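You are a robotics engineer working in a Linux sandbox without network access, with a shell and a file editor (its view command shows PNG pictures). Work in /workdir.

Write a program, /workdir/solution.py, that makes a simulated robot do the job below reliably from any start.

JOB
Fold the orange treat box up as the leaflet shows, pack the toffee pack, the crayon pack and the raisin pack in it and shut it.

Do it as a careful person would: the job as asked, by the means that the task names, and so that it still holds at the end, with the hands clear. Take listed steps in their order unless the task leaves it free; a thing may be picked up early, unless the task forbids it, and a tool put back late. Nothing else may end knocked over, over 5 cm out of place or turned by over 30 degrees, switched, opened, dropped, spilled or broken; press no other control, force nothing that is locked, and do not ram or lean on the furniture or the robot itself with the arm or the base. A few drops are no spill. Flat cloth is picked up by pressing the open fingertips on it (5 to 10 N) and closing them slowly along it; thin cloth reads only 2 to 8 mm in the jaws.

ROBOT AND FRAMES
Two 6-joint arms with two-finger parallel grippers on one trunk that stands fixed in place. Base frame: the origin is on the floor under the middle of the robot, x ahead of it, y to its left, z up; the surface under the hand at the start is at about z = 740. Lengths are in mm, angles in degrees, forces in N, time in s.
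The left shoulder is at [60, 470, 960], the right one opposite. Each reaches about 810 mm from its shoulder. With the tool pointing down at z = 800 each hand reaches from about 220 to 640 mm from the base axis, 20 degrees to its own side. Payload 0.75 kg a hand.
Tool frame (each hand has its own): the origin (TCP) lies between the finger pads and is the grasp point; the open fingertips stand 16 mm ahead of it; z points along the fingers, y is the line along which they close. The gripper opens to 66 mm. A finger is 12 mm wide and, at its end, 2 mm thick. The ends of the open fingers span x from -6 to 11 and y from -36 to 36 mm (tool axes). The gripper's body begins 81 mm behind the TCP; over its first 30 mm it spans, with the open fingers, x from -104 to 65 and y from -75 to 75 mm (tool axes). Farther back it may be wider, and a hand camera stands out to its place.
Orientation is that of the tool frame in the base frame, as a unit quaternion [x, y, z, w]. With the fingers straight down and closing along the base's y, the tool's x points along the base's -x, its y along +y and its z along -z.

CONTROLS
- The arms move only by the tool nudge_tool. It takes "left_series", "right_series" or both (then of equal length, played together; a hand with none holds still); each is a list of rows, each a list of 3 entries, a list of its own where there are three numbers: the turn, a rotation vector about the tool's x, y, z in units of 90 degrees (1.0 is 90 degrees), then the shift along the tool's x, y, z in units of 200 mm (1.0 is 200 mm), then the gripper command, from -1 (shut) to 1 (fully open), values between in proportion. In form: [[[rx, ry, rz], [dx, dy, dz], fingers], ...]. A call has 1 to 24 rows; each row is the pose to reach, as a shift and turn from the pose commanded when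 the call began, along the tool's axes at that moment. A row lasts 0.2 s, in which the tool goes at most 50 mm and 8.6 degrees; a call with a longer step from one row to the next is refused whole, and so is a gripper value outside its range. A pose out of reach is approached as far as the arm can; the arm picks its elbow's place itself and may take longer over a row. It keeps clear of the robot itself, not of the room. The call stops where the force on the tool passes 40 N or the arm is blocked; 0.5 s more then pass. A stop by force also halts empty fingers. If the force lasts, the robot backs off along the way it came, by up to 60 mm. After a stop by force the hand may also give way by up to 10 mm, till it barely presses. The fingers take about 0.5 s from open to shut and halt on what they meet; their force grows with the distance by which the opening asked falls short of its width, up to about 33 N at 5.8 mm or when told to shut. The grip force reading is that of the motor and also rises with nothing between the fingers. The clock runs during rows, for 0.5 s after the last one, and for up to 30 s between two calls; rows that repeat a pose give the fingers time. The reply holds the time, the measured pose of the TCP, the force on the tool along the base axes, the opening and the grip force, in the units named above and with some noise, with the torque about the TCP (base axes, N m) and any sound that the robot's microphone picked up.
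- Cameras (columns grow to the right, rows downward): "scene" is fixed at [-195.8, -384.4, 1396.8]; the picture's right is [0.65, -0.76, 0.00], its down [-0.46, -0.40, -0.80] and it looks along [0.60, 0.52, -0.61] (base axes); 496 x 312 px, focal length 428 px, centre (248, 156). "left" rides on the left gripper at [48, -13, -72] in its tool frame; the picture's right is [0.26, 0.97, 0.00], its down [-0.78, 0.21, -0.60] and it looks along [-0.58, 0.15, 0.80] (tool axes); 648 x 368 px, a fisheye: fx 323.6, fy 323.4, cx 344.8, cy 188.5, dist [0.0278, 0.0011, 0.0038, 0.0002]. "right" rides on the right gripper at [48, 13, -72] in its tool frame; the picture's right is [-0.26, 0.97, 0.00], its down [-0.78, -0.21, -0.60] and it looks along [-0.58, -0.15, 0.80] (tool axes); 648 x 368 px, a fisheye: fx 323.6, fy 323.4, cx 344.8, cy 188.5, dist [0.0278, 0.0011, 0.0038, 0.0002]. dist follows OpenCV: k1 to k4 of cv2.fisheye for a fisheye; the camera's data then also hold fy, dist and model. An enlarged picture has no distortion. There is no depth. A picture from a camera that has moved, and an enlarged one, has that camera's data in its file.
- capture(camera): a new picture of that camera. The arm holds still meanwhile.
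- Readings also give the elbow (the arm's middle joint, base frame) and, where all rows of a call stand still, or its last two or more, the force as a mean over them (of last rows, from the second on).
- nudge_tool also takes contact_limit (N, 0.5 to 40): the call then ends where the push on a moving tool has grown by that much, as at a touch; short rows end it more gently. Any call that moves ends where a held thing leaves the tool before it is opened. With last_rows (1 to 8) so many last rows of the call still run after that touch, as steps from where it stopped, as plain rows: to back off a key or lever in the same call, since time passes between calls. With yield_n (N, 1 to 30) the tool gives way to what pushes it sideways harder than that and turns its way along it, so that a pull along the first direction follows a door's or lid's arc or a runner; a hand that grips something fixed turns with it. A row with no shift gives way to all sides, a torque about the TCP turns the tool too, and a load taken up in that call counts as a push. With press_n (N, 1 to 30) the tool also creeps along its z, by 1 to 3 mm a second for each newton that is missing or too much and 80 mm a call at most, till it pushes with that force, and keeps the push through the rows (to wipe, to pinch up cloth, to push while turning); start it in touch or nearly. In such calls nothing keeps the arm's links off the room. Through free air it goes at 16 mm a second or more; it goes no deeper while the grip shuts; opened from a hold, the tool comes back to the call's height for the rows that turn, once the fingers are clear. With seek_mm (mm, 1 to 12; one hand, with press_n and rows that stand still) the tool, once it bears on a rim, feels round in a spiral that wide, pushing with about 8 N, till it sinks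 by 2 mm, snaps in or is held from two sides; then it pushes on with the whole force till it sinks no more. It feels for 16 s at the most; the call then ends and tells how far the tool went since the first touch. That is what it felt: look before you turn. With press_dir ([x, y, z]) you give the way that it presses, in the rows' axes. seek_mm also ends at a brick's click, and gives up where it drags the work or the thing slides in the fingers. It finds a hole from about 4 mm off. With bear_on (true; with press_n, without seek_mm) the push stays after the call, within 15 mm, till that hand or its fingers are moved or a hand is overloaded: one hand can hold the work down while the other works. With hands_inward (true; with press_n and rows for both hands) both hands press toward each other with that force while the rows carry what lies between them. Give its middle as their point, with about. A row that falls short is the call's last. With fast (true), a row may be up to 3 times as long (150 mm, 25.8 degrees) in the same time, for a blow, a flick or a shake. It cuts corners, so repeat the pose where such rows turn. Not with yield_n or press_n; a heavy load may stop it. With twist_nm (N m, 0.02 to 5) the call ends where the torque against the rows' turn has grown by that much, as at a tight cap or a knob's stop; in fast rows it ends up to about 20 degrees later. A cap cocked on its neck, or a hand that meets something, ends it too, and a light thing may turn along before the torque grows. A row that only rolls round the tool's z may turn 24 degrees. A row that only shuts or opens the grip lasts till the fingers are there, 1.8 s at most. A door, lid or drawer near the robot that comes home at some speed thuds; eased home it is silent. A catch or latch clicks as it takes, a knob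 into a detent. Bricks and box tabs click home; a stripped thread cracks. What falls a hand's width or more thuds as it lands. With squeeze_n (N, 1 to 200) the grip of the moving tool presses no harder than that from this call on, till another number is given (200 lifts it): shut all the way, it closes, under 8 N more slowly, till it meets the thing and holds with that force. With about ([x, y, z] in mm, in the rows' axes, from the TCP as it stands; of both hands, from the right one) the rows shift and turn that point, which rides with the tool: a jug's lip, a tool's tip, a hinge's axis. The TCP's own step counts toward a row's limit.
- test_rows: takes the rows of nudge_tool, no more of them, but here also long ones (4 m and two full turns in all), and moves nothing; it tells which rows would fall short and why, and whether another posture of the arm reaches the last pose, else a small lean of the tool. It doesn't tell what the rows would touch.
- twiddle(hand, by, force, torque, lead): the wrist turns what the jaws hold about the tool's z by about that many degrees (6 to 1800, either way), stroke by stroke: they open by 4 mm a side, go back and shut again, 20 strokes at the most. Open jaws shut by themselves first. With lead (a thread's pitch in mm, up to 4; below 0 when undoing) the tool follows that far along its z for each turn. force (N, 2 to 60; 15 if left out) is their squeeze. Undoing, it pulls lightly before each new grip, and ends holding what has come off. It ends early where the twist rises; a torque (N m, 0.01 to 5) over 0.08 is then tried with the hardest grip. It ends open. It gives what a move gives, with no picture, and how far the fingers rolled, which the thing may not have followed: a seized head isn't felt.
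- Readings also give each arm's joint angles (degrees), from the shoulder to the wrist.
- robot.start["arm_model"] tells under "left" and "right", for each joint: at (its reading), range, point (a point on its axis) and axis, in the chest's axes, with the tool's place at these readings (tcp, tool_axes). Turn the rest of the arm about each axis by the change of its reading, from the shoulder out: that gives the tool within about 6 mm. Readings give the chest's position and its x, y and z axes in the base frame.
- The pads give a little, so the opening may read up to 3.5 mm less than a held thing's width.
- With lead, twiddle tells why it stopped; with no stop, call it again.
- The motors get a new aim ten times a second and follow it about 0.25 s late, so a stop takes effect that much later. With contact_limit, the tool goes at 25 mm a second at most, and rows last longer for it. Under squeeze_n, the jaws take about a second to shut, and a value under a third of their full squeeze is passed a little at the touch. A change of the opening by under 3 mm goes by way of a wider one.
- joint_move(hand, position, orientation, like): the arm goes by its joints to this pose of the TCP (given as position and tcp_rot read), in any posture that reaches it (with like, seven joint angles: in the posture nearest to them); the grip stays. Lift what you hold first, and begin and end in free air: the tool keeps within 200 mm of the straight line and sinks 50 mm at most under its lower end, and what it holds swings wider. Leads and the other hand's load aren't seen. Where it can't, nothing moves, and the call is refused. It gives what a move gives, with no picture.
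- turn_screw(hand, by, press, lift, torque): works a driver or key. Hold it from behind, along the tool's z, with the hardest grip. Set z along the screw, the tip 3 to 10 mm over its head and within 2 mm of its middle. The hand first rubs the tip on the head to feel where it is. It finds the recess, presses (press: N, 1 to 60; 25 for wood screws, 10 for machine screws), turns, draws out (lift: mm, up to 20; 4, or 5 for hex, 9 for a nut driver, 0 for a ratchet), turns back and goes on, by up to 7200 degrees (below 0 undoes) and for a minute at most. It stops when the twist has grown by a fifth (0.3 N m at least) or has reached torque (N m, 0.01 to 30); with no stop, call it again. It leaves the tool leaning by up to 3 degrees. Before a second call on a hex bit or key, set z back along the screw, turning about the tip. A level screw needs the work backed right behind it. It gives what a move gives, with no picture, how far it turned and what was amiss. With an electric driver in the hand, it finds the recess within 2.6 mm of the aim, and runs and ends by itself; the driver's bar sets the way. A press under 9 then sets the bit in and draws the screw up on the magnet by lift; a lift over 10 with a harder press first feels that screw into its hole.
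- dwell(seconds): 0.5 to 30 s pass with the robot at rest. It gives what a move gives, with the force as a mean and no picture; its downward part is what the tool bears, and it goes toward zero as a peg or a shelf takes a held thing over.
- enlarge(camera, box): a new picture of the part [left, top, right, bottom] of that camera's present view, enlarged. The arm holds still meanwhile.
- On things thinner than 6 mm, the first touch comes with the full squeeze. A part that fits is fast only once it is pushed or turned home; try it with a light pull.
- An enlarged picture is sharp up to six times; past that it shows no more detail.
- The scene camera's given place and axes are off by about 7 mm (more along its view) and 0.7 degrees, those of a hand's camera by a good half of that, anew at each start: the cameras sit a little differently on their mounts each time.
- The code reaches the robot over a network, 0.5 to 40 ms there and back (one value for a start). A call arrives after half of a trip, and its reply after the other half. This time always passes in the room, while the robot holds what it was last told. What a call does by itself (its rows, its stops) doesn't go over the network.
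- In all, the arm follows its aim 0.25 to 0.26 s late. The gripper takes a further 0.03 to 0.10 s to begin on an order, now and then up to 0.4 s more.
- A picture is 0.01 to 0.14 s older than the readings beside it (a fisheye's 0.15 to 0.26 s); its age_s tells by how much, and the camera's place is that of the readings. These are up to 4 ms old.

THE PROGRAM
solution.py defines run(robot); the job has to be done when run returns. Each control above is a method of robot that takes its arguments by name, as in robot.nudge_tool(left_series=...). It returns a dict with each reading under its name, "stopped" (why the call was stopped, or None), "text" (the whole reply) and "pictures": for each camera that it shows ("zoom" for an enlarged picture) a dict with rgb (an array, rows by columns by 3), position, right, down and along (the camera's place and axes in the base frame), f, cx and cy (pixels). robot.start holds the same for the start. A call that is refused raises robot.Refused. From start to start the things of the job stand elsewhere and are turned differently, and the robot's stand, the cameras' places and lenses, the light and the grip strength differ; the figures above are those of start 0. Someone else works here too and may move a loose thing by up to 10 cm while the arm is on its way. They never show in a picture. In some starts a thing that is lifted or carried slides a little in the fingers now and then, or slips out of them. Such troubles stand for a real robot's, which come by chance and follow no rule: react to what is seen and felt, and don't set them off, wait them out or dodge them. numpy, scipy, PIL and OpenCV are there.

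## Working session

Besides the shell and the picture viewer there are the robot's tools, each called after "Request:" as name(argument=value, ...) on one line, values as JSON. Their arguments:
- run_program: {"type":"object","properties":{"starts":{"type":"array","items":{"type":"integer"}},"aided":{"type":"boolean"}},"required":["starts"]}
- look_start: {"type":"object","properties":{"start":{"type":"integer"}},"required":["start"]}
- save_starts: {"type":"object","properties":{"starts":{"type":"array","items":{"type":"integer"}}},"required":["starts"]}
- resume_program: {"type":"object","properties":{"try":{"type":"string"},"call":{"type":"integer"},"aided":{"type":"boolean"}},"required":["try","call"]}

Start 0 reads:
t: 0.0
left_position: [314.2, 163.6, 1056.1]
left_tcp_rot: [0.001, 1.0, 0.004, -0.004]
left_wrist_force: [0.1, 0.2, 0.0]
left_wrist_torque: [0.03, 0.01, 0.01]
left_grip_width: 66.0
left_gripper_force: 0.0
left_joint angles: [50.3, 7.9, 0.0, 80.7, 0.1, 92.0, 50.1]
left_elbow: [124.1, 393.0, 1249.1]
right_position: [317.6, -156.1, 1031.2]
right_tcp_rot: [-0.001, 1.0, -0.003, -0.004]
right_wrist_force: [-0.3, -0.4, 0.4]
right_wrist_torque: [0.02, -0.01, 0.0]
right_grip_width: 66.0
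right_gripper_force: 0.2
right_joint angles: [50.6, 9.6, 0.0, 83.3, 0.1, 87.8, 50.4]
right_elbow: [129.0, -385.9, 1246.1]
chest position: [-0.2, -0.2, 960.1]
chest axes: [[1.0, 0.0, 0.0], [0.0, 1.0, 0.0], [0.0, 0.0, 1.0]]
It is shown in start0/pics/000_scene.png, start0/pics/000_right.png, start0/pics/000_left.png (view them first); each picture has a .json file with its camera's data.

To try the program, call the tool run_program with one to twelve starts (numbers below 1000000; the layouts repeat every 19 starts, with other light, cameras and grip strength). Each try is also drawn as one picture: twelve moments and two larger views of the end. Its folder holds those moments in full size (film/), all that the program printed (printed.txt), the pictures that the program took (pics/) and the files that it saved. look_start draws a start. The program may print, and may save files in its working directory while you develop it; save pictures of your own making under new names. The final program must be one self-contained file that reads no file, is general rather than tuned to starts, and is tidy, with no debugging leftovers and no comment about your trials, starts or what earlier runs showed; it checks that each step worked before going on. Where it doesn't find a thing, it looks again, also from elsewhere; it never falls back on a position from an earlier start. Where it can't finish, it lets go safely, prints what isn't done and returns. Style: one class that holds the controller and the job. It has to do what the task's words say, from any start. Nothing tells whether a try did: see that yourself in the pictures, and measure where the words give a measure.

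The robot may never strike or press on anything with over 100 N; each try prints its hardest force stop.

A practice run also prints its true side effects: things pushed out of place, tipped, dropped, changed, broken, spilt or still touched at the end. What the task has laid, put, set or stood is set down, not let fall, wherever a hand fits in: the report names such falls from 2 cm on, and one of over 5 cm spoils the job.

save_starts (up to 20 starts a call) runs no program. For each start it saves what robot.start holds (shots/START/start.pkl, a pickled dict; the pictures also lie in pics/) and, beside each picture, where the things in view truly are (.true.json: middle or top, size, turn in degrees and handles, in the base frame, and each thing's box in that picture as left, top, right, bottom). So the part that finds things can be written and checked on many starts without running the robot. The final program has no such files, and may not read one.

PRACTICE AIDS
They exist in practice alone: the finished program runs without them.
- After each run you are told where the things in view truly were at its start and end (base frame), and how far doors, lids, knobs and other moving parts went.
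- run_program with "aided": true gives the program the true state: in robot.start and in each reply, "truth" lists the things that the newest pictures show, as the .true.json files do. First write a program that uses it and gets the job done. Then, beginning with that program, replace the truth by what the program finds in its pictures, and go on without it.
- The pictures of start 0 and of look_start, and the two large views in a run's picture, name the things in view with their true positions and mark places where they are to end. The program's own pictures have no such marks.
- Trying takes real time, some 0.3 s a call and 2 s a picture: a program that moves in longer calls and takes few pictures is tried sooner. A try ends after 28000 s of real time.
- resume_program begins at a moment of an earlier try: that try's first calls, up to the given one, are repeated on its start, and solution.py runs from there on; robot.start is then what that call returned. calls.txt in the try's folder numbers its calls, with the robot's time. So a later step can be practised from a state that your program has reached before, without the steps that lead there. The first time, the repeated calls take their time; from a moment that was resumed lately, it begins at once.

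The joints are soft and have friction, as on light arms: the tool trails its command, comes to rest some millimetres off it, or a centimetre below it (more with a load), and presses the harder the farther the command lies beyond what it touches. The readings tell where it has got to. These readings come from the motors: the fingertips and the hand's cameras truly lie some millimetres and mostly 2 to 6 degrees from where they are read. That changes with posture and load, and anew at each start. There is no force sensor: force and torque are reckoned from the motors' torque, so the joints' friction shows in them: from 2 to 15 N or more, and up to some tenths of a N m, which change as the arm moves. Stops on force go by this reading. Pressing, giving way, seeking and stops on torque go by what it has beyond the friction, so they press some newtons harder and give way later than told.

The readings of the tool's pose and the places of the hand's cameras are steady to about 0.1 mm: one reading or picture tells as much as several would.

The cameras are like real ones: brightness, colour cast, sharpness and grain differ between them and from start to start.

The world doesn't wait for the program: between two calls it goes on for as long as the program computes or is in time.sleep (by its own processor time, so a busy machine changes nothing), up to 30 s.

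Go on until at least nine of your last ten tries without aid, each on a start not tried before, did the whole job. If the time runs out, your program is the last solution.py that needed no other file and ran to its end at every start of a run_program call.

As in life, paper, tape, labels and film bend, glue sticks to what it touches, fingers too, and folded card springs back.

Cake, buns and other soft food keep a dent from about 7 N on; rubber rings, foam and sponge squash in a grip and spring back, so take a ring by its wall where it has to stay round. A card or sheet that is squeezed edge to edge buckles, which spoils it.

```bash
cd /workdir; ls -laR . | head -50; cat start0/pics/*.json; nproc; free -g; python3 -c "import cv2, scipy, numpy; print(cv2.__version__, scipy.__version__, numpy.__version__)"
```

```text
.:
total 16
drwxr-xr-x  4 agent agent 4096 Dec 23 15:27 .
drwxr-xr-x 22 root  root  4096 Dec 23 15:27 ..
drwxr-xr-x  2 agent agent 4096 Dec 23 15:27 pics
drwxr-xr-x  3 agent agent 4096 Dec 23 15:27 start0

./pics:
total 8
drwxr-xr-x 2 agent agent 4096 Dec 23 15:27 .
drwxr-xr-x 4 agent agent 4096 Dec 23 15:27 ..

./start0:
total 12
drwxr-xr-x 3 agent agent 4096 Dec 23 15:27 .
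drwxr-xr-x 4 agent agent 4096 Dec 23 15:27 ..
drwxr-xr-x 2 agent agent 4096 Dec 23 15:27 pics

./start0/pics:
total 1020
drwxr-xr-x 2 agent agent   4096 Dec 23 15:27 .
drwxr-xr-x 3 agent agent   4096 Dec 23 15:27 ..
-rw-r--r-- 1 agent agent    270 Jan  1  1970 000_left.json
-rw-r--r-- 1 agent agent 378003 Jan  1  1970 000_left.png
-rw-r--r-- 1 agent agent    274 Jan  1  1970 000_right.json
-rw-r--r-- 1 agent agent 347952 Jan  1  1970 000_right.png
-rw-r--r-- 1 agent agent    197 Jan  1  1970 000_scene.json
-rw-r--r-- 1 agent agent 290880 Jan  1  1970 000_scene.png
{"position": [266.4, 150.2, 1129.1], "right": [-0.2544, 0.9671, 0.0105], "down": [0.7791, 0.1985, 0.5947], "along": [0.573, 0.1595, -0.8039], "f": 323.6, "cx": 344.8, "cy": 188.5, "fy": 323.4, "dist": [0.0278, 0.0011, 0.0038, 0.0002], "model": "fisheye", "age_s": 0.218}{"position": [269.7, -144.6, 1103.8], "right": [0.2542, 0.9671, -0.0073], "down": [0.7799, -0.2006, 0.5929], "along": [0.5718, -0.1564, -0.8053], "f": 323.6, "cx": 344.8, "cy": 188.5, "fy": 323.4, "dist": [0.0278, 0.0011, 0.0038, 0.0002], "model": "fisheye", "age_s": 0.217}{"position": [-195.8, -384.4, 1396.8], "right": [0.6527, -0.7577, 0.0], "down": [-0.4587, -0.3952, -0.7959], "along": [0.603, 0.5194, -0.6055], "f": 428.1, "cx": 248.0, "cy": 156.0, "age_s": 0.023}2
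               total        used        free      shared  buff/cache   available
Mem:               3           0           3           0           0           3
Swap:              0           0           0
4.12.0 1.16.1 2.3.5
```

View /workdir/start0/pics/000_scene.png

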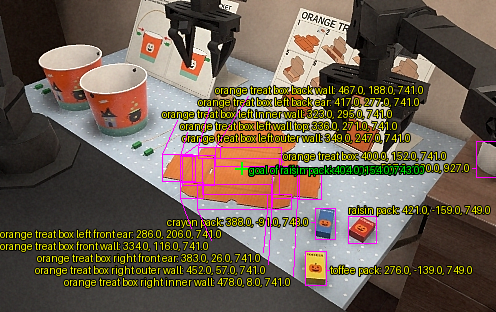

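View /workdir/start0/pics/000_right.png

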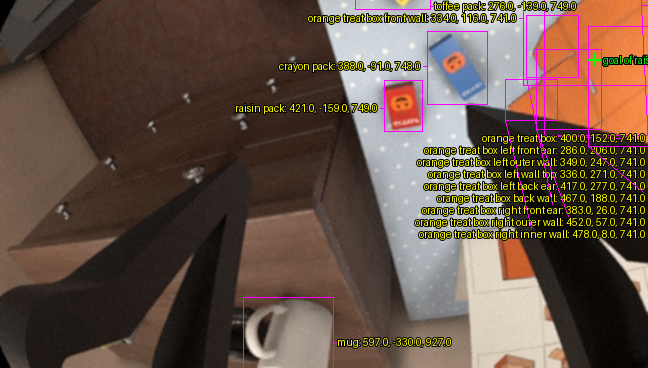

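View /workdir/start0/pics/000_left.png

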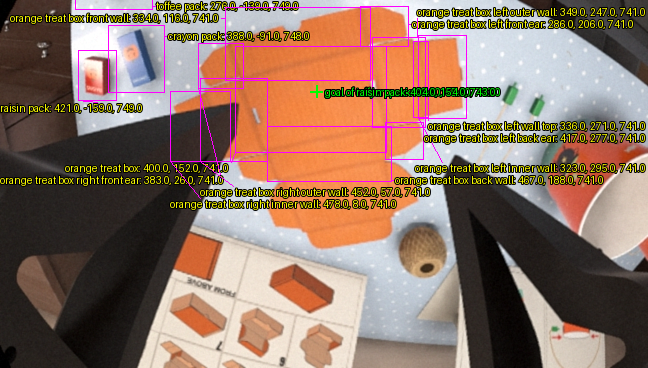

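Request:
save_starts(starts=[0,1,2,3,4,5,6,7,8,9,10,11,12,13,14,15,16,17,18])

```text
shots/0: start.pkl, pics/000_scene.true.json, pics/000_right.true.json, pics/000_left.true.json
shots/1: start.pkl, pics/000_scene.true.json, pics/000_right.true.json, pics/000_left.true.json
shots/2: start.pkl, pics/000_scene.true.json, pics/000_right.true.json, pics/000_left.true.json
shots/3: start.pkl, pics/000_scene.true.json, pics/000_right.true.json, pics/000_left.true.json
shots/4: start.pkl, pics/000_scene.true.json, pics/000_right.true.json, pics/000_left.true.json
shots/5: start.pkl, pics/000_scene.true.json, pics/000_right.true.json, pics/000_left.true.json
shots/6: start.pkl, pics/000_scene.true.json, pics/000_right.true.json, pics/000_left.true.json
shots/7: start.pkl, pics/000_scene.true.json, pics/000_right.true.json, pics/000_left.true.json
shots/8: start.pkl, pics/000_scene.true.json, pics/000_right.true.json, pics/000_left.true.json
shots/9: start.pkl, pics/000_scene.true.json, pics/000_right.true.json, pics/000_left.true.json
shots/10: start.pkl, pics/000_scene.true.json, pics/000_right.true.json, pics/000_left.true.json
shots/11: start.pkl, pics/000_scene.true.json, pics/000_right.true.json, pics/000_left.true.json
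shots/12: start.pkl, pics/000_scene.true.json, pics/000_right.true.json, pics/000_left.true.json
shots/13: start.pkl, pics/000_scene.true.json, pics/000_right.true.json, pics/000_left.true.json
shots/14: start.pkl, pics/000_scene.true.json, pics/000_right.true.json, pics/000_left.true.json
shots/15: start.pkl, pics/000_scene.true.json, pics/000_right.true.json, pics/000_left.true.json
shots/16: start.pkl, pics/000_scene.true.json, pics/000_right.true.json, pics/000_left.true.json
shots/17: start.pkl, pics/000_scene.true.json, pics/000_right.true.json, pics/000_left.true.json
shots/18: start.pkl, pics/000_scene.true.json, pics/000_right.true.json, pics/000_left.true.json
```

```bash
cd /workdir; ls -R shots/0; for c in scene left right; do echo $c; cat shots/0/pics/000_$c.true.json; echo; done; python3 -c "
import pickle
d=pickle.load(open('shots/0/start.pkl','rb'))
for k,v in d.items():
    if k!='pictures': print(k, v)
for k,v in d['pictures'].items(): print(k, {a:(b if a!='rgb' else b.shape) for a,b in v.items()})
"
```

```text
shots/0:
pics
start.pkl

shots/0/pics:
000_left.json
000_left.png
000_left.true.json
000_right.json
000_right.png
000_right.true.json
000_scene.json
000_scene.png
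000_scene.true.json
scene
{"time_s": 0.0, "things": [{"name": "orange treat box", "centre": [400.0, 152.0, 741.0], "size": [166.0, 103.0, 3.0], "yaw": -62.0, "tilt": 0, "foot_top_z": [740.0, 743.0], "box": [202, 158, 279, 194]}, {"name": "toffee pack", "centre": [276.0, -139.0, 749.0], "size": [36.0, 62.0, 18.0], "yaw": -56.0, "tilt": 0, "foot_top_z": [740.0, 758.0], "box": [305, 251, 326, 285]}, {"name": "orange treat box inside", "top": [404.0, 154.0, 743.0], "size": [122.0, 76.0], "yaw": -62.0}, {"name": "crayon pack", "centre": [388.0, -91.0, 748.0], "size": [30.0, 70.0, 17.0], "yaw": -65.0, "tilt": 0, "foot_top_z": [740.0, 757.0], "box": [315, 208, 335, 239]}, {"name": "raisin pack", "centre": [421.0, -159.0, 749.0], "size": [34.0, 50.0, 18.0], "yaw": -90.0, "tilt": 0, "foot_top_z": [740.0, 758.0], "box": [348, 216, 376, 243]}, {"name": "orange treat box left front ear", "centre": [286.0, 206.0, 741.0], "handles": [[281.0, 223.0, 741.0]], "moves": "turns", "axis": [0.88, 0.47, 0.0], "pivot": [295.0, 185.0, 741.0], "now": -0.0, "shut_open": [90.0, 0.0], "box": [180, 182, 203, 198]}, {"name": "orange treat box front wall", "centre": [334.0, 116.0, 741.0], "moves": "turns", "axis": [-0.47, 0.88, 0.0], "pivot": [355.0, 127.0, 741.0], "now": 0.0, "shut_open": [90.0, 0.0], "box": [197, 184, 271, 209]}, {"name": "orange treat box left outer wall", "centre": [349.0, 247.0, 741.0], "moves": "turns", "axis": [0.88, 0.47, 0.0], "pivot": [361.0, 225.0, 741.0], "now": -0.0, "shut_open": [90.0, 0.0], "box": [182, 155, 214, 185]}, {"name": "orange treat box left wall top", "centre": [336.0, 271.0, 741.0], "moves": "turns", "axis": [0.88, 0.47, 0.0], "pivot": [337.0, 268.0, 741.0], "now": -0.0, "shut_open": [90.0, 0.0], "box": [180, 156, 195, 181]}, {"name": "orange treat box left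 inner wall", "centre": [323.0, 295.0, 741.0], "handles": [[315.0, 309.0, 741.0]], "moves": "turns", "axis": [0.88, 0.47, 0.0], "pivot": [334.0, 274.0, 741.0], "now": 0.0, "shut_open": [90.0, 0.0], "box": [162, 154, 192, 181]}, {"name": "mug", "centre": [597.0, -330.0, 927.0], "size": [116.0, 78.0, 95.0], "yaw": -160.0, "tilt": 0, "foot_top_z": [880.0, 975.0], "handles": [[547.0, -348.0, 935.0]], "box": [476, 141, 496, 177]}, {"name": "orange treat box left back ear", "centre": [417.0, 277.0, 741.0], "handles": [[406.0, 290.0, 741.0]], "moves": "turns", "axis": [0.88, 0.47, 0.0], "pivot": [430.0, 258.0, 741.0], "now": 0.0, "shut_open": [90.0, 0.0], "box": [198, 147, 220, 158]}, {"name": "orange treat box back wall", "centre": [467.0, 188.0, 741.0], "moves": "turns", "axis": [0.47, -0.88, 0.0], "pivot": [446.0, 176.0, 741.0], "now": -0.0, "shut_open": [90.0, 0.0], "box": [215, 147, 281, 166]}, {"name": "orange treat box right front ear", "centre": [383.0, 26.0, 741.0], "handles": [[395.0, 13.0, 741.0]], "moves": "turns", "axis": [-0.88, -0.47, 0.0], "pivot": [371.0, 45.0, 741.0], "now": -0.0, "shut_open": [90.0, 0.0], "box": [267, 194, 291, 209]}, {"name": "orange treat box right outer wall", "centre": [452.0, 57.0, 741.0], "moves": "turns", "axis": [-0.88, -0.47, 0.0], "pivot": [440.0, 78.0, 741.0], "now": -0.0, "shut_open": [90.0, 0.0], "box": [272, 166, 299, 198]}, {"name": "orange treat box right inner wall", "centre": [478.0, 8.0, 741.0], "handles": [[485.0, -6.0, 741.0]], "moves": "turns", "axis": [-0.88, -0.47, 0.0], "pivot": [466.0, 29.0, 741.0], "now": 0.0, "shut_open": [90.0, 0.0], "box": [297, 170, 321, 199]}]}
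left
{"time_s": 0.0, "things": [{"name": "orange treat box", "centre": [400.0, 152.0, 741.0], "size": [166.0, 103.0, 3.0], "yaw": -62.0, "tilt": 0, "foot_top_z": [740.0, 743.0], "box": [235, 46, 386, 152]}, {"name": "toffee pack", "centre": [276.0, -139.0, 749.0], "size": [36.0, 62.0, 18.0], "yaw": -56.0, "tilt": 0, "foot_top_z": [740.0, 758.0], "box": [75, -71, 152, 9]}, {"name": "orange treat box inside", "top": [404.0, 154.0, 743.0], "size": [122.0, 76.0], "yaw": -62.0}, {"name": "crayon pack", "centre": [388.0, -91.0, 748.0], "size": [30.0, 70.0, 17.0], "yaw": -65.0, "tilt": 0, "foot_top_z": [740.0, 757.0], "box": [108, 25, 164, 92]}, {"name": "raisin pack", "centre": [421.0, -159.0, 749.0], "size": [34.0, 50.0, 18.0], "yaw": -90.0, "tilt": 0, "foot_top_z": [740.0, 758.0], "box": [78, 50, 116, 100]}, {"name": "orange treat box left front ear", "centre": [286.0, 206.0, 741.0], "handles": [[281.0, 223.0, 741.0]], "moves": "turns", "axis": [0.88, 0.47, 0.0], "pivot": [295.0, 185.0, 741.0], "now": -0.0, "shut_open": [90.0, 0.0], "box": [360, 6, 408, 46]}, {"name": "orange treat box front wall", "centre": [334.0, 116.0, 741.0], "moves": "turns", "axis": [-0.47, 0.88, 0.0], "pivot": [355.0, 127.0, 741.0], "now": 0.0, "shut_open": [90.0, 0.0], "box": [225, 7, 370, 80]}, {"name": "orange treat box left outer wall", "centre": [349.0, 247.0, 741.0], "moves": "turns", "axis": [0.88, 0.47, 0.0], "pivot": [361.0, 225.0, 741.0], "now": -0.0, "shut_open": [90.0, 0.0], "box": [372, 37, 425, 127]}, {"name": "orange treat box left wall top", "centre": [336.0, 271.0, 741.0], "moves": "turns", "axis": [0.88, 0.47, 0.0], "pivot": [337.0, 268.0, 741.0], "now": -0.0, "shut_open": [90.0, 0.0], "box": [413, 41, 428, 117]}, {"name": "orange treat box left inner wall", "centre": [323.0, 295.0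, 741.0], "handles": [[315.0, 309.0, 741.0]], "moves": "turns", "axis": [0.88, 0.47, 0.0], "pivot": [334.0, 274.0, 741.0], "now": 0.0, "shut_open": [90.0, 0.0], "box": [418, 35, 466, 118]}, {"name": "mug", "centre": [597.0, -330.0, 927.0], "size": [116.0, 78.0, 95.0], "yaw": -160.0, "tilt": 0, "foot_top_z": [880.0, 975.0], "handles": [[547.0, -348.0, 935.0]]}, {"name": "orange treat box left back ear", "centre": [417.0, 277.0, 741.0], "handles": [[406.0, 290.0, 741.0]], "moves": "turns", "axis": [0.88, 0.47, 0.0], "pivot": [430.0, 258.0, 741.0], "now": 0.0, "shut_open": [90.0, 0.0], "box": [385, 122, 423, 159]}, {"name": "orange treat box back wall", "centre": [467.0, 188.0, 741.0], "moves": "turns", "axis": [0.47, -0.88, 0.0], "pivot": [446.0, 176.0, 741.0], "now": -0.0, "shut_open": [90.0, 0.0], "box": [267, 126, 391, 181]}, {"name": "orange treat box right front ear", "centre": [383.0, 26.0, 741.0], "handles": [[395.0, 13.0, 741.0]], "moves": "turns", "axis": [-0.88, -0.47, 0.0], "pivot": [371.0, 45.0, 741.0], "now": -0.0, "shut_open": [90.0, 0.0], "box": [198, 43, 243, 88]}, {"name": "orange treat box right outer wall", "centre": [452.0, 57.0, 741.0], "moves": "turns", "axis": [-0.88, -0.47, 0.0], "pivot": [440.0, 78.0, 741.0], "now": -0.0, "shut_open": [90.0, 0.0], "box": [200, 78, 267, 161]}, {"name": "orange treat box right inner wall", "centre": [478.0, 8.0, 741.0], "handles": [[485.0, -6.0, 741.0]], "moves": "turns", "axis": [-0.88, -0.47, 0.0], "pivot": [466.0, 29.0, 741.0], "now": 0.0, "shut_open": [90.0, 0.0], "box": [170, 91, 230, 161]}]}
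right
{"time_s": 0.0, "things": [{"name": "orange treat box", "centre": [400.0, 152.0, 741.0], "size": [166.0, 103.0, 3.0], "yaw": -62.0, "tilt": 0, "foot_top_z": [740.0, 743.0], "box": [544, -60, 699, 135]}, {"name": "toffee pack", "centre": [276.0, -139.0, 749.0], "size": [36.0, 62.0, 18.0], "yaw": -56.0, "tilt": 0, "foot_top_z": [740.0, 758.0], "box": [355, -62, 430, 9]}, {"name": "orange treat box inside", "top": [404.0, 154.0, 743.0], "size": [122.0, 76.0], "yaw": -62.0}, {"name": "crayon pack", "centre": [388.0, -91.0, 748.0], "size": [30.0, 70.0, 17.0], "yaw": -65.0, "tilt": 0, "foot_top_z": [740.0, 757.0], "box": [427, 31, 487, 104]}, {"name": "raisin pack", "centre": [421.0, -159.0, 749.0], "size": [34.0, 50.0, 18.0], "yaw": -90.0, "tilt": 0, "foot_top_z": [740.0, 758.0], "box": [384, 80, 422, 131]}, {"name": "orange treat box left front ear", "centre": [286.0, 206.0, 741.0], "handles": [[281.0, 223.0, 741.0]], "moves": "turns", "axis": [0.88, 0.47, 0.0], "pivot": [295.0, 185.0, 741.0], "now": -0.0, "shut_open": [90.0, 0.0], "box": [641, -72, 701, 5]}, {"name": "orange treat box front wall", "centre": [334.0, 116.0, 741.0], "moves": "turns", "axis": [-0.47, 0.88, 0.0], "pivot": [355.0, 127.0, 741.0], "now": 0.0, "shut_open": [90.0, 0.0], "box": [523, -98, 689, 85]}, {"name": "orange treat box left outer wall", "centre": [349.0, 247.0, 741.0], "moves": "turns", "axis": [0.88, 0.47, 0.0], "pivot": [361.0, 225.0, 741.0], "now": -0.0, "shut_open": [90.0, 0.0], "box": [653, -51, 717, 69]}, {"name": "orange treat box left wall top", "centre": [336.0, 271.0, 741.0], "moves": "turns", "axis": [0.88, 0.47, 0.0], "pivot": [337.0, 268.0, 741.0], "now": -0.0, "shut_open": [90.0, 0.0], "box": [697, -3, 710, 39]}, {"name": "orange treat box left inner wall", "centre": [323.0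, 295.0, 741.0], "handles": [[315.0, 309.0, 741.0]], "moves": "turns", "axis": [0.88, 0.47, 0.0], "pivot": [334.0, 274.0, 741.0], "now": 0.0, "shut_open": [90.0, 0.0]}, {"name": "mug", "centre": [597.0, -330.0, 927.0], "size": [116.0, 78.0, 95.0], "yaw": -160.0, "tilt": 0, "foot_top_z": [880.0, 975.0], "handles": [[547.0, -348.0, 935.0]], "box": [243, 297, 333, 393]}, {"name": "orange treat box left back ear", "centre": [417.0, 277.0, 741.0], "handles": [[406.0, 290.0, 741.0]], "moves": "turns", "axis": [0.88, 0.47, 0.0], "pivot": [430.0, 258.0, 741.0], "now": 0.0, "shut_open": [90.0, 0.0], "box": [680, 33, 717, 93]}, {"name": "orange treat box back wall", "centre": [467.0, 188.0, 741.0], "moves": "turns", "axis": [0.47, -0.88, 0.0], "pivot": [446.0, 176.0, 741.0], "now": -0.0, "shut_open": [90.0, 0.0], "box": [588, 26, 698, 146]}, {"name": "orange treat box right front ear", "centre": [383.0, 26.0, 741.0], "handles": [[395.0, 13.0, 741.0]], "moves": "turns", "axis": [-0.88, -0.47, 0.0], "pivot": [371.0, 45.0, 741.0], "now": -0.0, "shut_open": [90.0, 0.0], "box": [526, 15, 578, 77]}, {"name": "orange treat box right outer wall", "centre": [452.0, 57.0, 741.0], "moves": "turns", "axis": [-0.88, -0.47, 0.0], "pivot": [440.0, 78.0, 741.0], "now": -0.0, "shut_open": [90.0, 0.0], "box": [536, 49, 601, 129]}, {"name": "orange treat box right inner wall", "centre": [478.0, 8.0, 741.0], "handles": [[485.0, -6.0, 741.0]], "moves": "turns", "axis": [-0.88, -0.47, 0.0], "pivot": [466.0, 29.0, 741.0], "now": 0.0, "shut_open": [90.0, 0.0], "box": [505, 79, 557, 120]}]}
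stopped None
text t: 0.0
left_position: [314.2, 163.6, 1056.1]
left_tcp_rot: [0.001, 1.0, 0.004, -0.004]
left_wrist_force: [0.1, 0.2, 0.0]
left_wrist_torque: [0.03, 0.01, 0.01]
left_grip_width: 66.0
left_gripper_force: 0.0
left_joint angles: [50.3, 7.9, 0.0, 80.7, 0.1, 92.0, 50.1]
left_elbow: [124.1, 393.0, 1249.1]
right_position: [317.6, -156.1, 1031.2]
right_tcp_rot: [-0.001, 1.0, -0.003, -0.004]
right_wrist_force: [-0.3, -0.4, 0.4]
right_wrist_torque: [0.02, -0.01, 0.0]
right_grip_width: 66.0
right_gripper_force: 0.2
right_joint angles: [50.6, 9.6, 0.0, 83.3, 0.1, 87.8, 50.4]
right_elbow: [129.0, -385.9, 1246.1]
chest position: [-0.2, -0.2, 960.1]
chest axes: [[1.0, 0.0, 0.0], [0.0, 1.0, 0.0], [0.0, 0.0, 1.0]]
t 0.0
left_position [314.2, 163.6, 1056.1]
left_tcp_rot [0.001, 1.0, 0.004, -0.004]
left_wrist_force [0.1, 0.2, 0.0]
left_wrist_torque [0.03, 0.01, 0.01]
left_grip_width 66.0
left_gripper_force 0.0
left_joint angles [50.3, 7.9, 0.0, 80.7, 0.1, 92.0, 50.1]
left_elbow [124.1, 393.0, 1249.1]
right_position [317.6, -156.1, 1031.2]
right_tcp_rot [-0.001, 1.0, -0.003, -0.004]
right_wrist_force [-0.3, -0.4, 0.4]
right_wrist_torque [0.02, -0.01, 0.0]
right_grip_width 66.0
right_gripper_force 0.2
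right_joint angles [50.6, 9.6, 0.0, 83.3, 0.1, 87.8, 50.4]
right_elbow [129.0, -385.9, 1246.1]
chest position [-0.2, -0.2, 960.1]
chest axes [[1.0, 0.0, 0.0], [0.0, 1.0, 0.0], [0.0, 0.0, 1.0]]
arm_model {'left': {'at': [50.3, 7.93, 0.0, 80.7, 0.06, 92.01, 50.14], 'range': [[-175.0, 175.0], [-104.0, 70.0], [0.0, 0.0], [2.0, 178.0], [-175.0, 175.0], [-105.0, 126.0], [-175.0, 175.0]], 'point': [[60.0, 470.0, -48.1], [60.0, 470.0, 0.0], [60.0, 470.0, 0.0], [124.1, 392.8, 288.9], [251.8, 238.9, 293.7], [315.7, 162.0, 296.1], [314.9, 162.8, 191.3]], 'axis': [[0.0, 0.0, -1.0], [0.7694, 0.6387, 0.0], [0.0, 0.0, 0.0], [0.7694, 0.6387, 0.0], [-0.6385, 0.7692, -0.0238], [0.7694, 0.6387, -0.001], [0.0079, -0.008, 0.9999]], 'slides': [False, False, False, False, False, False, False], 'tcp': [314.2, 163.6, 96.3], 'tool_axes': [[-1.0, 0.002, 0.0072], [0.0021, 1.0, 0.008], [-0.0071, 0.008, -0.9999]]}, 'right': {'at': [50.57, 9.55, 0.0, 83.3, 0.13, 87.83, 50.42], 'range': [[-175.0, 175.0], [-104.0, 70.0], [0.0, 0.0], [2.0, 178.0], [-175.0, 175.0], [-105.0, 126.0], [-175.0, 175.0]], 'point': [[60.0, -470.0, -48.0], [60.0, -470.0, 0.0], [60.0, -470.0, 0.0], [128.9, -386.2, 286.0], [255.8, -231.9, 276.0], [319.2, -154.8, 271.0], [318.3, -155.6, 166.3]], 'axis': [[0.0, 0.0, 1.0], [-0.7724, 0.6352, 0.0], [0.0, 0.0, 0.0], [-0.7724, 0.6352, 0.0], [0.6344, 0.7714, -0.0497], [-0.7723, 0.6352, 0.0022], [-0.0093, -0.0078, -0.9999]], 'slides': [False, False, False, False, False, False, False], 'tcp': [317.4, -156.3, 71.3], 'tool_axes': [[-1.0, -0.0016, 0.0085], [-0.0017, 1.0, -0.0078], [-0.0085, -0.0078, -0.9999]]}}
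scene {'position': array([-195.8, -384.4, 1396.8]), 'right': array([ 0.6527, -0.7577,  0.    ]), 'down': array([-0.4587, -0.3952, -0.7959]), 'along': array([ 0.603 ,  0.5194, -0.6055]), 'f': 428.1, 'cx': 248.0, 'cy': 156.0, 'age_s': 0.023, 'rgb': (312, 496, 3)}
right {'position': array([ 269.7, -144.6, 1103.8]), 'right': array([ 0.2542,  0.9671, -0.0073]), 'down': array([ 0.7799, -0.2006,  0.5929]), 'along': array([ 0.5718, -0.1564, -0.8053]), 'f': 323.6, 'cx': 344.8, 'cy': 188.5, 'fy': 323.4, 'dist': array([0.0278, 0.0011, 0.0038, 0.0002]), 'model': 'fisheye', 'age_s': 0.217, 'rgb': (368, 648, 3)}
left {'position': array([ 266.4,  150.2, 1129.1]), 'right': array([-0.2544,  0.9671,  0.0105]), 'down': array([0.7791, 0.1985, 0.5947]), 'along': array([ 0.573 ,  0.1595, -0.8039]), 'f': 323.6, 'cx': 344.8, 'cy': 188.5, 'fy': 323.4, 'dist': array([0.0278, 0.0011, 0.0038, 0.0002]), 'model': 'fisheye', 'age_s': 0.218, 'rgb': (368, 648, 3)}
```

```bash
cd /workdir; mkdir -p v; cat > mont.py <<'E'
import sys, cv2, numpy as np, pickle
def mont(ims, cols, out):
    h=max(i.shape[0] for i in ims); w=max(i.shape[1] for i in ims)
    rows=(len(ims)+cols-1)//cols
    M=np.zeros((rows*h,cols*w,3),np.uint8)
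    for k,i in enumerate(ims):
        M[k//cols*h:k//cols*h+i.shape[0],k%cols*w:k%cols*w+i.shape[1]]=i
    cv2.imwrite(out,M)
if __name__=='__main__':
    out=sys.argv[1]; cols=int(sys.argv[2]); sc=float(sys.argv[3])
    ims=[]
    for p in sys.argv[4:]:
        i=cv2.imread(p); i=cv2.resize(i,None,fx=sc,fy=sc,interpolation=cv2.INTER_AREA if sc<1 else cv2.INTER_CUBIC)
        cv2.putText(i,p[-24:],(3,12),0,0.4,(0,255,0),1)
        ims.append(i)
    mont(ims,cols,out)
E
python3 mont.py v/a.png 4 1 $(for i in 0 1 2 3 4 5 6 7 8 9 10 11; do echo shots/$i/pics/000_scene.png; done); python3 mont.py v/b.png 4 1 $(for i in 12 13 14 15 16 17 18; do echo shots/$i/pics/000_scene.png; done)
```

```text
(no output)
```

View /workdir/v/a.png

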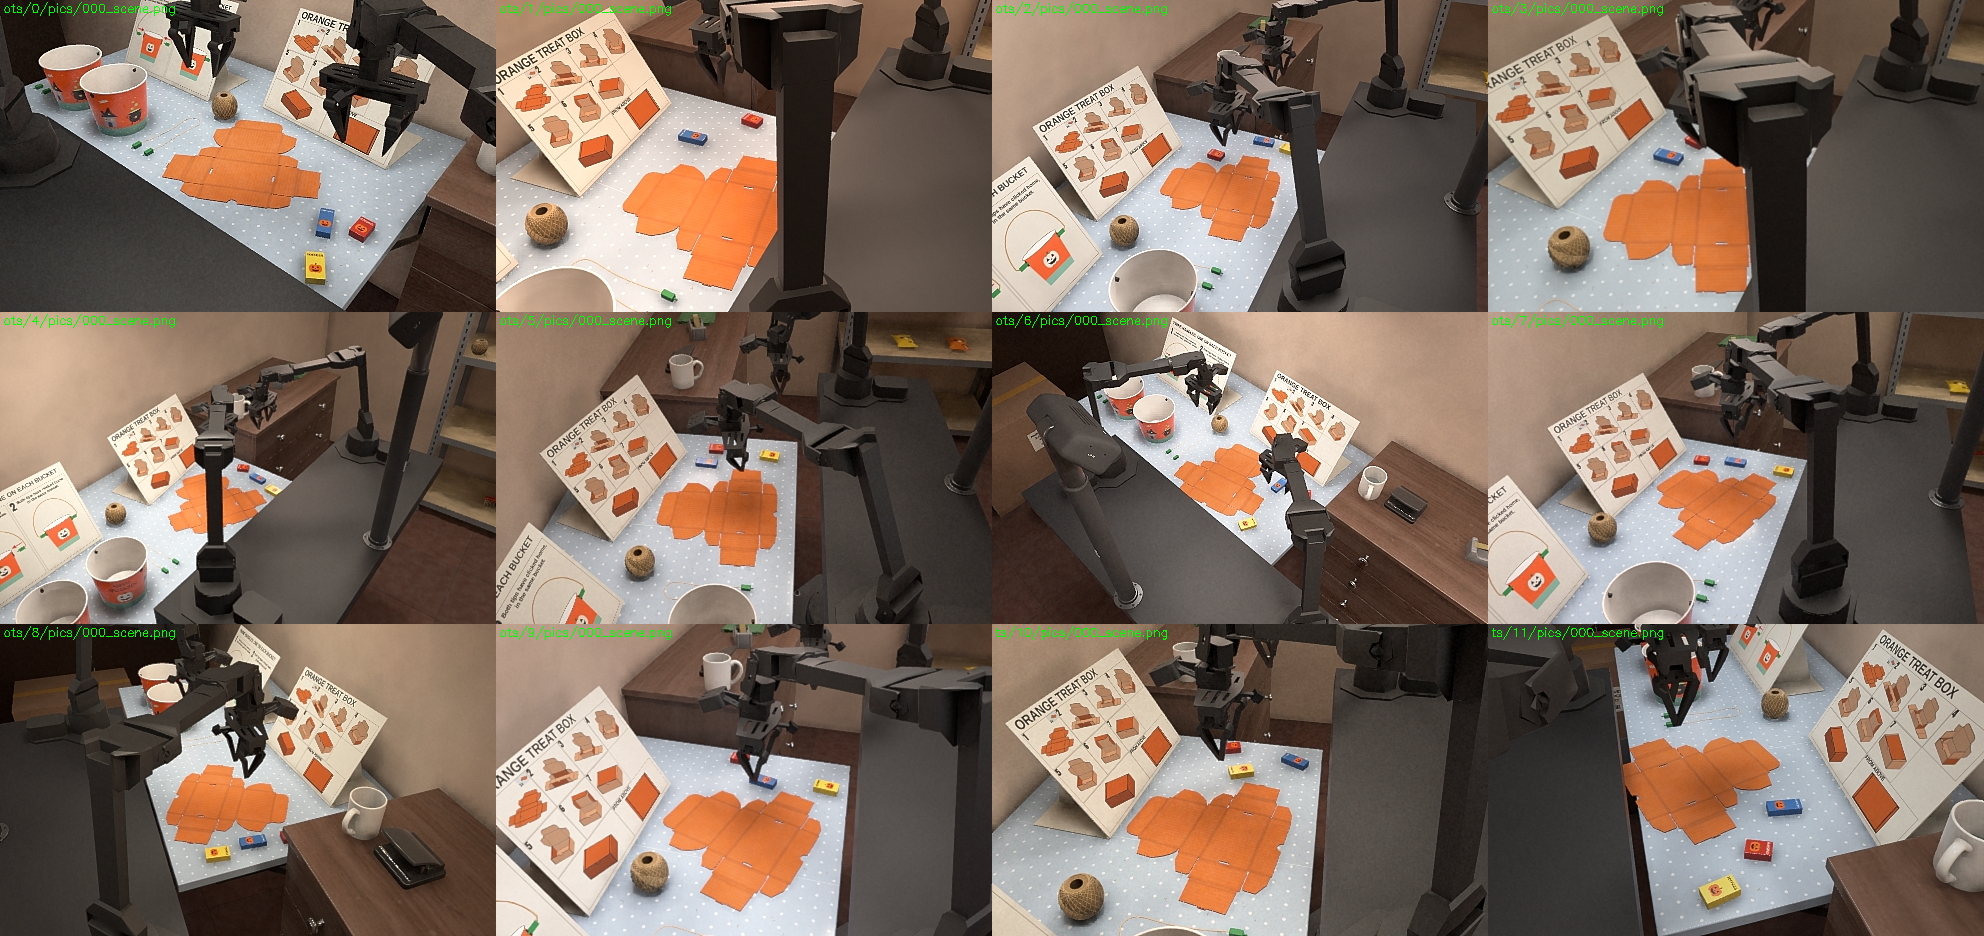

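View /workdir/v/b.png

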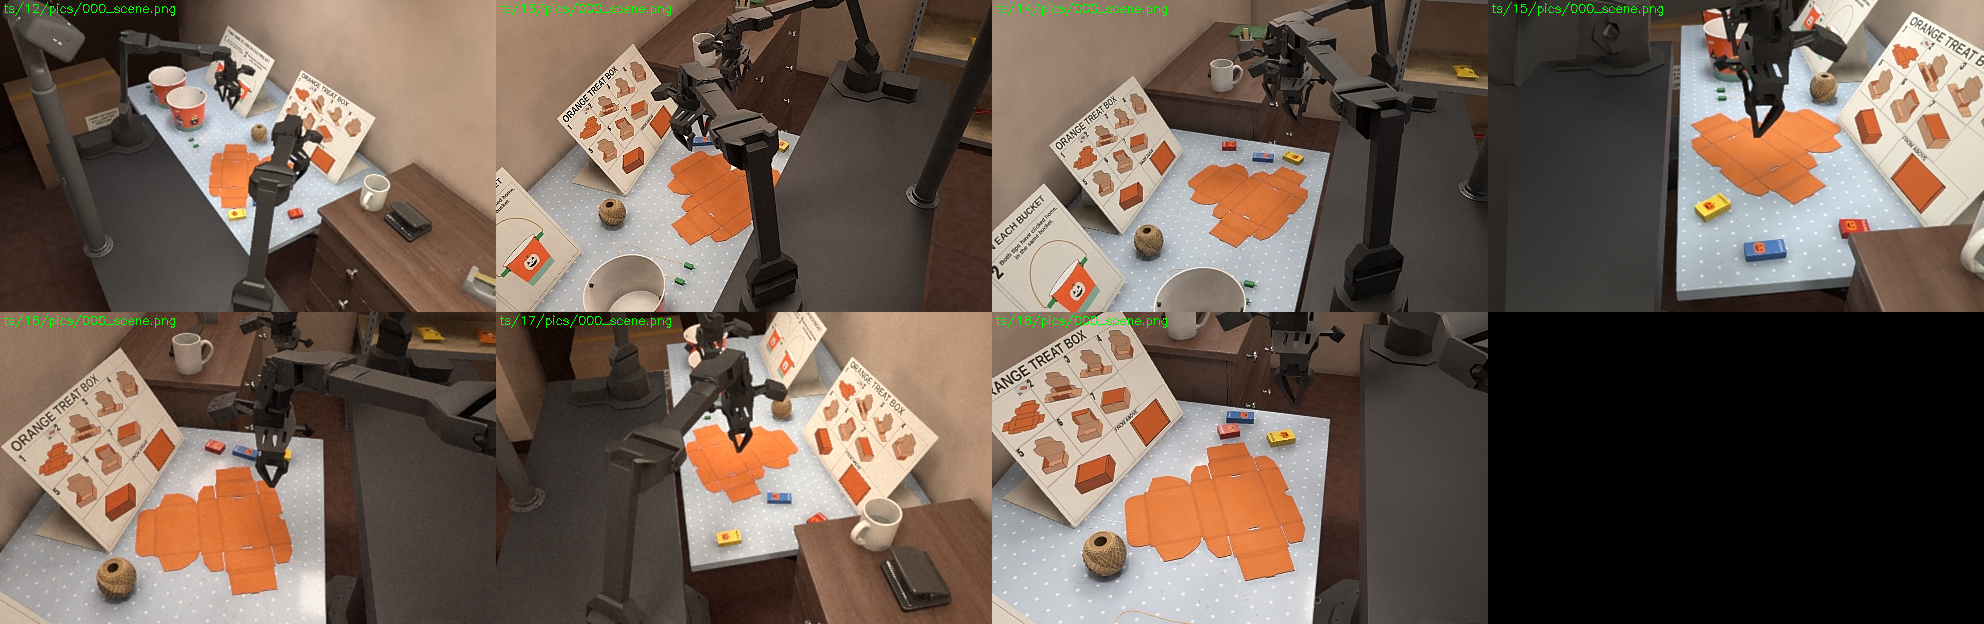

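```bash
cd /workdir; python3 -c "
import json,pickle
for s in range(19):
    T={}
    for c in ['scene','left','right']:
        for t in json.load(open(f'shots/{s}/pics/000_{c}.true.json'))['things']: T[t['name']]=t
    d=pickle.load(open(f'shots/{s}/start.pkl','rb'))
    b=T['orange treat box']
    print(s,b['centre'],b['size'],b['yaw'],[(n[:3],T[n]['centre'][:2],T[n]['size'],T[n]['yaw']) for n in ['toffee pack','crayon pack','raisin pack'] if n in T], d['left_position'],d['right_position'], d['arm_model']['left']['point'][1], d['chest position'])
    if s==1: print(list(T))
allT=set()
for s in range(19):
    for c in ['scene','left','right']:
        for t in json.load(open(f'shots/{s}/pics/000_{c}.true.json'))['things']: allT.add(t['name'])
print(allT)
"
cat > solution.py <<'E'
import numpy as np
from scipy.spatial.transform import Rotation as Rot
def run(robot):
    print(robot.start.get('truth'))
    p=robot.start['pictures']['scene']
    robot.enlarge(camera='scene',box=[0,0,130,100])
    robot.enlarge(camera='scene',box=[0,50,130,150])
    robot.enlarge(camera='scene',box=[100,0,230,100])
    robot.enlarge(camera='scene',box=[70,50,200,150])
    robot.enlarge(camera='scene',box=[0,110,130,210])
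    robot.enlarge(camera='scene',box=[120,120,350,280])
E
```

```text
0 [400.0, 152.0, 741.0] [166.0, 103.0, 3.0] -62.0 [('tof', [276.0, -139.0], [36.0, 62.0, 18.0], -56.0), ('cra', [388.0, -91.0], [30.0, 70.0, 17.0], -65.0), ('rai', [421.0, -159.0], [34.0, 50.0, 18.0], -90.0)] [314.2, 163.6, 1056.1] [317.6, -156.1, 1031.2] [60.0, 470.0, 0.0] [-0.2, -0.2, 960.1]
1 [301.0, 156.0, 741.0] [166.0, 103.0, 3.0] -80.0 [('tof', [288.0, -147.0], [36.0, 62.0, 18.0], -65.0), ('cra', [526.0, -20.0], [30.0, 70.0, 17.0], -84.0), ('rai', [424.0, -157.0], [34.0, 50.0, 18.0], -95.0)] [320.8, 150.6, 1051.6] [378.9, -176.5, 1006.0] [60.0, 470.0, 0.0] [-0.1, -0.0, 960.0]
['orange treat box', 'toffee pack', 'orange treat box inside', 'crayon pack', 'raisin pack', 'mug', 'orange treat box back wall', 'orange treat box right inner wall', 'orange treat box front wall', 'orange treat box right outer wall', 'orange treat box right back ear', 'orange treat box right wall top', 'orange treat box left outer wall', 'orange treat box right front ear', 'orange treat box left back ear', 'orange treat box lid']
2 [371.0, 100.0, 741.0] [166.0, 103.0, 3.0] -81.0 [('tof', [311.0, -162.0], [36.0, 62.0, 18.0], -96.0), ('cra', [408.0, -173.0], [30.0, 70.0, 17.0], -83.0), ('rai', [524.0, -33.0], [34.0, 50.0, 18.0], -93.0)] [396.2, 133.8, 965.7] [377.0, -181.0, 1003.8] [60.0, 470.0, 0.0] [0.0, -0.0, 959.9]
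3 [320.0, 91.0, 741.0] [166.0, 103.0, 3.0] -64.0 [('tof', [257.0, -163.0], [36.0, 62.0, 18.0], -57.0), ('cra', [524.0, -23.0], [30.0, 70.0, 17.0], -87.0), ('rai', [493.0, -107.0], [34.0, 50.0, 18.0], -101.0)] [330.3, 128.1, 984.7] [335.6, -112.9, 1048.3] [60.0, 470.0, 0.0] [0.0, 0.1, 959.8]
4 [372.0, 101.0, 741.0] [166.0, 103.0, 3.0] -117.0 [('tof', [262.0, -110.0], [36.0, 62.0, 18.0], -96.0), ('cra', [360.0, -141.0], [30.0, 70.0, 17.0], -96.0), ('rai', [453.0, -165.0], [34.0, 50.0, 18.0], -65.0)] [333.7, 119.6, 1045.3] [370.7, -192.6, 991.5] [60.0, 470.0, 0.0] [0.1, 0.1, 960.0]
5 [399.0, 89.0, 741.0] [166.0, 103.0, 3.0] -88.0 [('tof', [337.0, -168.0], [36.0, 62.0, 18.0], -99.0), ('cra', [540.0, -110.0], [30.0, 70.0, 17.0], -93.0), ('rai', [519.0, -186.0], [34.0, 50.0, 18.0], -90.0)] [403.2, 108.8, 964.6] [322.8, -145.5, 1039.6] [60.0, 470.0, 0.0] [0.1, 0.0, 960.2]
6 [328.0, 157.0, 741.0] [166.0, 103.0, 3.0] -78.0 [('tof', [278.0, -51.0], [36.0, 62.0, 18.0], -117.0), ('cra', [499.0, -18.0], [30.0, 70.0, 17.0], -91.0), ('rai', [533.0, -128.0], [34.0, 50.0, 18.0], -53.0)] [390.6, 276.6, 1051.7] [331.8, -123.0, 1005.2] [60.0, 470.0, 0.0] [0.1, -0.0, 960.1]
7 [365.0, 108.0, 741.0] [166.0, 103.0, 3.0] -109.0 [('tof', [254.0, -112.0], [36.0, 62.0, 18.0], -90.0), ('cra', [421.0, -116.0], [30.0, 70.0, 17.0], -88.0), ('rai', [532.0, -90.0], [34.0, 50.0, 18.0], -81.0)] [318.0, 156.1, 1032.2] [331.7, -122.9, 988.2] [60.0, 470.0, 0.0] [0.2, -0.0, 959.9]
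8 [352.0, 73.0, 741.0] [166.0, 103.0, 3.0] -120.0 [('tof', [312.0, -162.0], [36.0, 62.0, 18.0], -100.0), ('cra', [414.0, -150.0], [30.0, 70.0, 17.0], -97.0), ('rai', [518.0, -164.0], [34.0, 50.0, 18.0], -94.0)] [334.7, 116.8, 1041.5] [366.1, -202.8, 1043.7] [60.0, 470.0, 0.0] [-0.1, 0.0, 960.1]
9 [369.0, 139.0, 741.0] [166.0, 103.0, 3.0] -105.0 [('tof', [252.0, -88.0], [36.0, 62.0, 18.0], -97.0), ('cra', [417.0, -76.0], [30.0, 70.0, 17.0], -103.0), ('rai', [502.0, -163.0], [34.0, 50.0, 18.0], -93.0)] [380.1, 173.9, 972.2] [319.1, -153.2, 1018.2] [60.0, 470.0, 0.0] [0.0, -0.0, 960.0]
10 [360.0, 168.0, 741.0] [166.0, 103.0, 3.0] -98.0 [('tof', [399.0, -58.0], [36.0, 62.0, 18.0], -65.0), ('cra', [266.0, -131.0], [30.0, 70.0, 17.0], -116.0), ('rai', [449.0, -165.0], [34.0, 50.0, 18.0], -70.0)] [369.2, 197.2, 998.0] [338.9, -102.3, 1038.7] [60.0, 470.0, 0.0] [-0.0, -0.2, 959.9]
11 [286.0, 144.0, 741.0] [166.0, 103.0, 3.0] -75.0 [('tof', [308.0, -170.0], [36.0, 62.0, 18.0], -78.0), ('cra', [485.0, -4.0], [30.0, 70.0, 17.0], -99.0), ('rai', [398.0, -101.0], [34.0, 50.0, 18.0], -114.0)] [379.0, 176.9, 992.3] [274.3, -94.4, 1070.0] [60.0, 470.0, 0.0] [-0.1, -0.2, 960.0]
12 [370.0, 160.0, 741.0] [166.0, 103.0, 3.0] -121.0 [('tof', [265.0, -41.0], [36.0, 62.0, 18.0], -109.0), ('cra', [376.0, -33.0], [30.0, 70.0, 17.0], -120.0), ('rai', [449.0, -144.0], [34.0, 50.0, 18.0], -105.0)] [416.2, 288.6, 993.6] [392.9, -142.2, 975.9] [60.0, 470.0, 0.0] [0.0, -0.1, 960.0]
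13 [300.0, 144.0, 741.0] [166.0, 103.0, 3.0] -116.0 [('tof', [253.0, -137.0], [36.0, 62.0, 18.0], -102.0), ('cra', [499.0, -55.0], [30.0, 70.0, 17.0], -62.0), ('rai', [516.0, -132.0], [34.0, 50.0, 18.0], -66.0)] [381.0, 173.0, 987.0] [399.1, -123.9, 965.2] [60.0, 470.0, 0.0] [0.1, -0.1, 960.0]
14 [356.0, 96.0, 741.0] [166.0, 103.0, 3.0] -110.0 [('tof', [309.0, -141.0], [36.0, 62.0, 18.0], -112.0), ('cra', [405.0, -117.0], [30.0, 70.0, 17.0], -81.0), ('rai', [536.0, -151.0], [34.0, 50.0, 18.0], -73.0)] [265.6, 116.3, 1065.6] [384.6, -163.9, 974.5] [60.0, 470.0, 0.0] [0.0, -0.0, 959.8]
15 [362.0, 140.0, 741.0] [166.0, 103.0, 3.0] -58.0 [('tof', [264.0, -43.0], [36.0, 62.0, 18.0], -58.0), ('cra', [347.0, -158.0], [30.0, 70.0, 17.0], -88.0), ('rai', [516.0, -125.0], [34.0, 50.0, 18.0], -96.0)] [325.6, 140.3, 1002.5] [339.7, -99.5, 979.4] [60.0, 470.0, 0.0] [0.2, 0.0, 960.1]
16 [438.0, 126.0, 741.0] [166.0, 103.0, 3.0] -74.0 [('tof', [367.0, -118.0], [36.0, 62.0, 18.0], -93.0), ('cra', [462.0, -114.0], [30.0, 70.0, 17.0], -107.0), ('rai', [552.0, -127.0], [34.0, 50.0, 18.0], -109.0)] [371.3, 192.0, 975.3] [373.6, -187.1, 971.1] [60.0, 470.0, 0.0] [0.1, -0.1, 959.9]
17 [337.0, 163.0, 741.0] [166.0, 103.0, 3.0] -77.0 [('tof', [303.0, -159.0], [36.0, 62.0, 18.0], -89.0), ('cra', [469.0, -44.0], [30.0, 70.0, 17.0], -103.0), ('rai', [549.0, -149.0], [34.0, 50.0, 18.0], -64.0)] [312.6, 166.1, 1059.3] [342.0, -91.9, 1030.1] [60.0, 470.0, 0.0] [0.1, -0.0, 960.2]
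18 [406.0, 111.0, 741.0] [166.0, 103.0, 3.0] -64.0 [('tof', [359.0, -102.0], [36.0, 62.0, 18.0], -63.0), ('cra', [472.0, -165.0], [30.0, 70.0, 17.0], -81.0), ('rai', [488.0, -102.0], [34.0, 50.0, 18.0], -63.0)] [326.7, 136.7, 1043.2] [367.4, -199.9, 1002.2] [60.0, 470.0, 0.0] [-0.1, 0.0, 960.0]
{'orange treat box left inner wall', 'toffee pack', 'orange treat box back wall', 'orange treat box left outer wall', 'orange treat box left back ear', 'tipped twine', 'orange treat box right back ear', 'orange treat box right wall top', 'orange treat box inside', 'handle tip', 'orange treat box left front ear', 'ball of twine', 'orange treat box left wall top', 'mug', 'orange treat box right front ear', 'crayon pack', 'orange treat box right lid wing', 'raisin pack', 'orange treat box right outer wall', 'orange treat box left lid wing', 'orange treat box front wall', 'orange treat box', 'orange treat box lid', 'orange treat box right inner wall', 'orange treat box tuck flap'}
```

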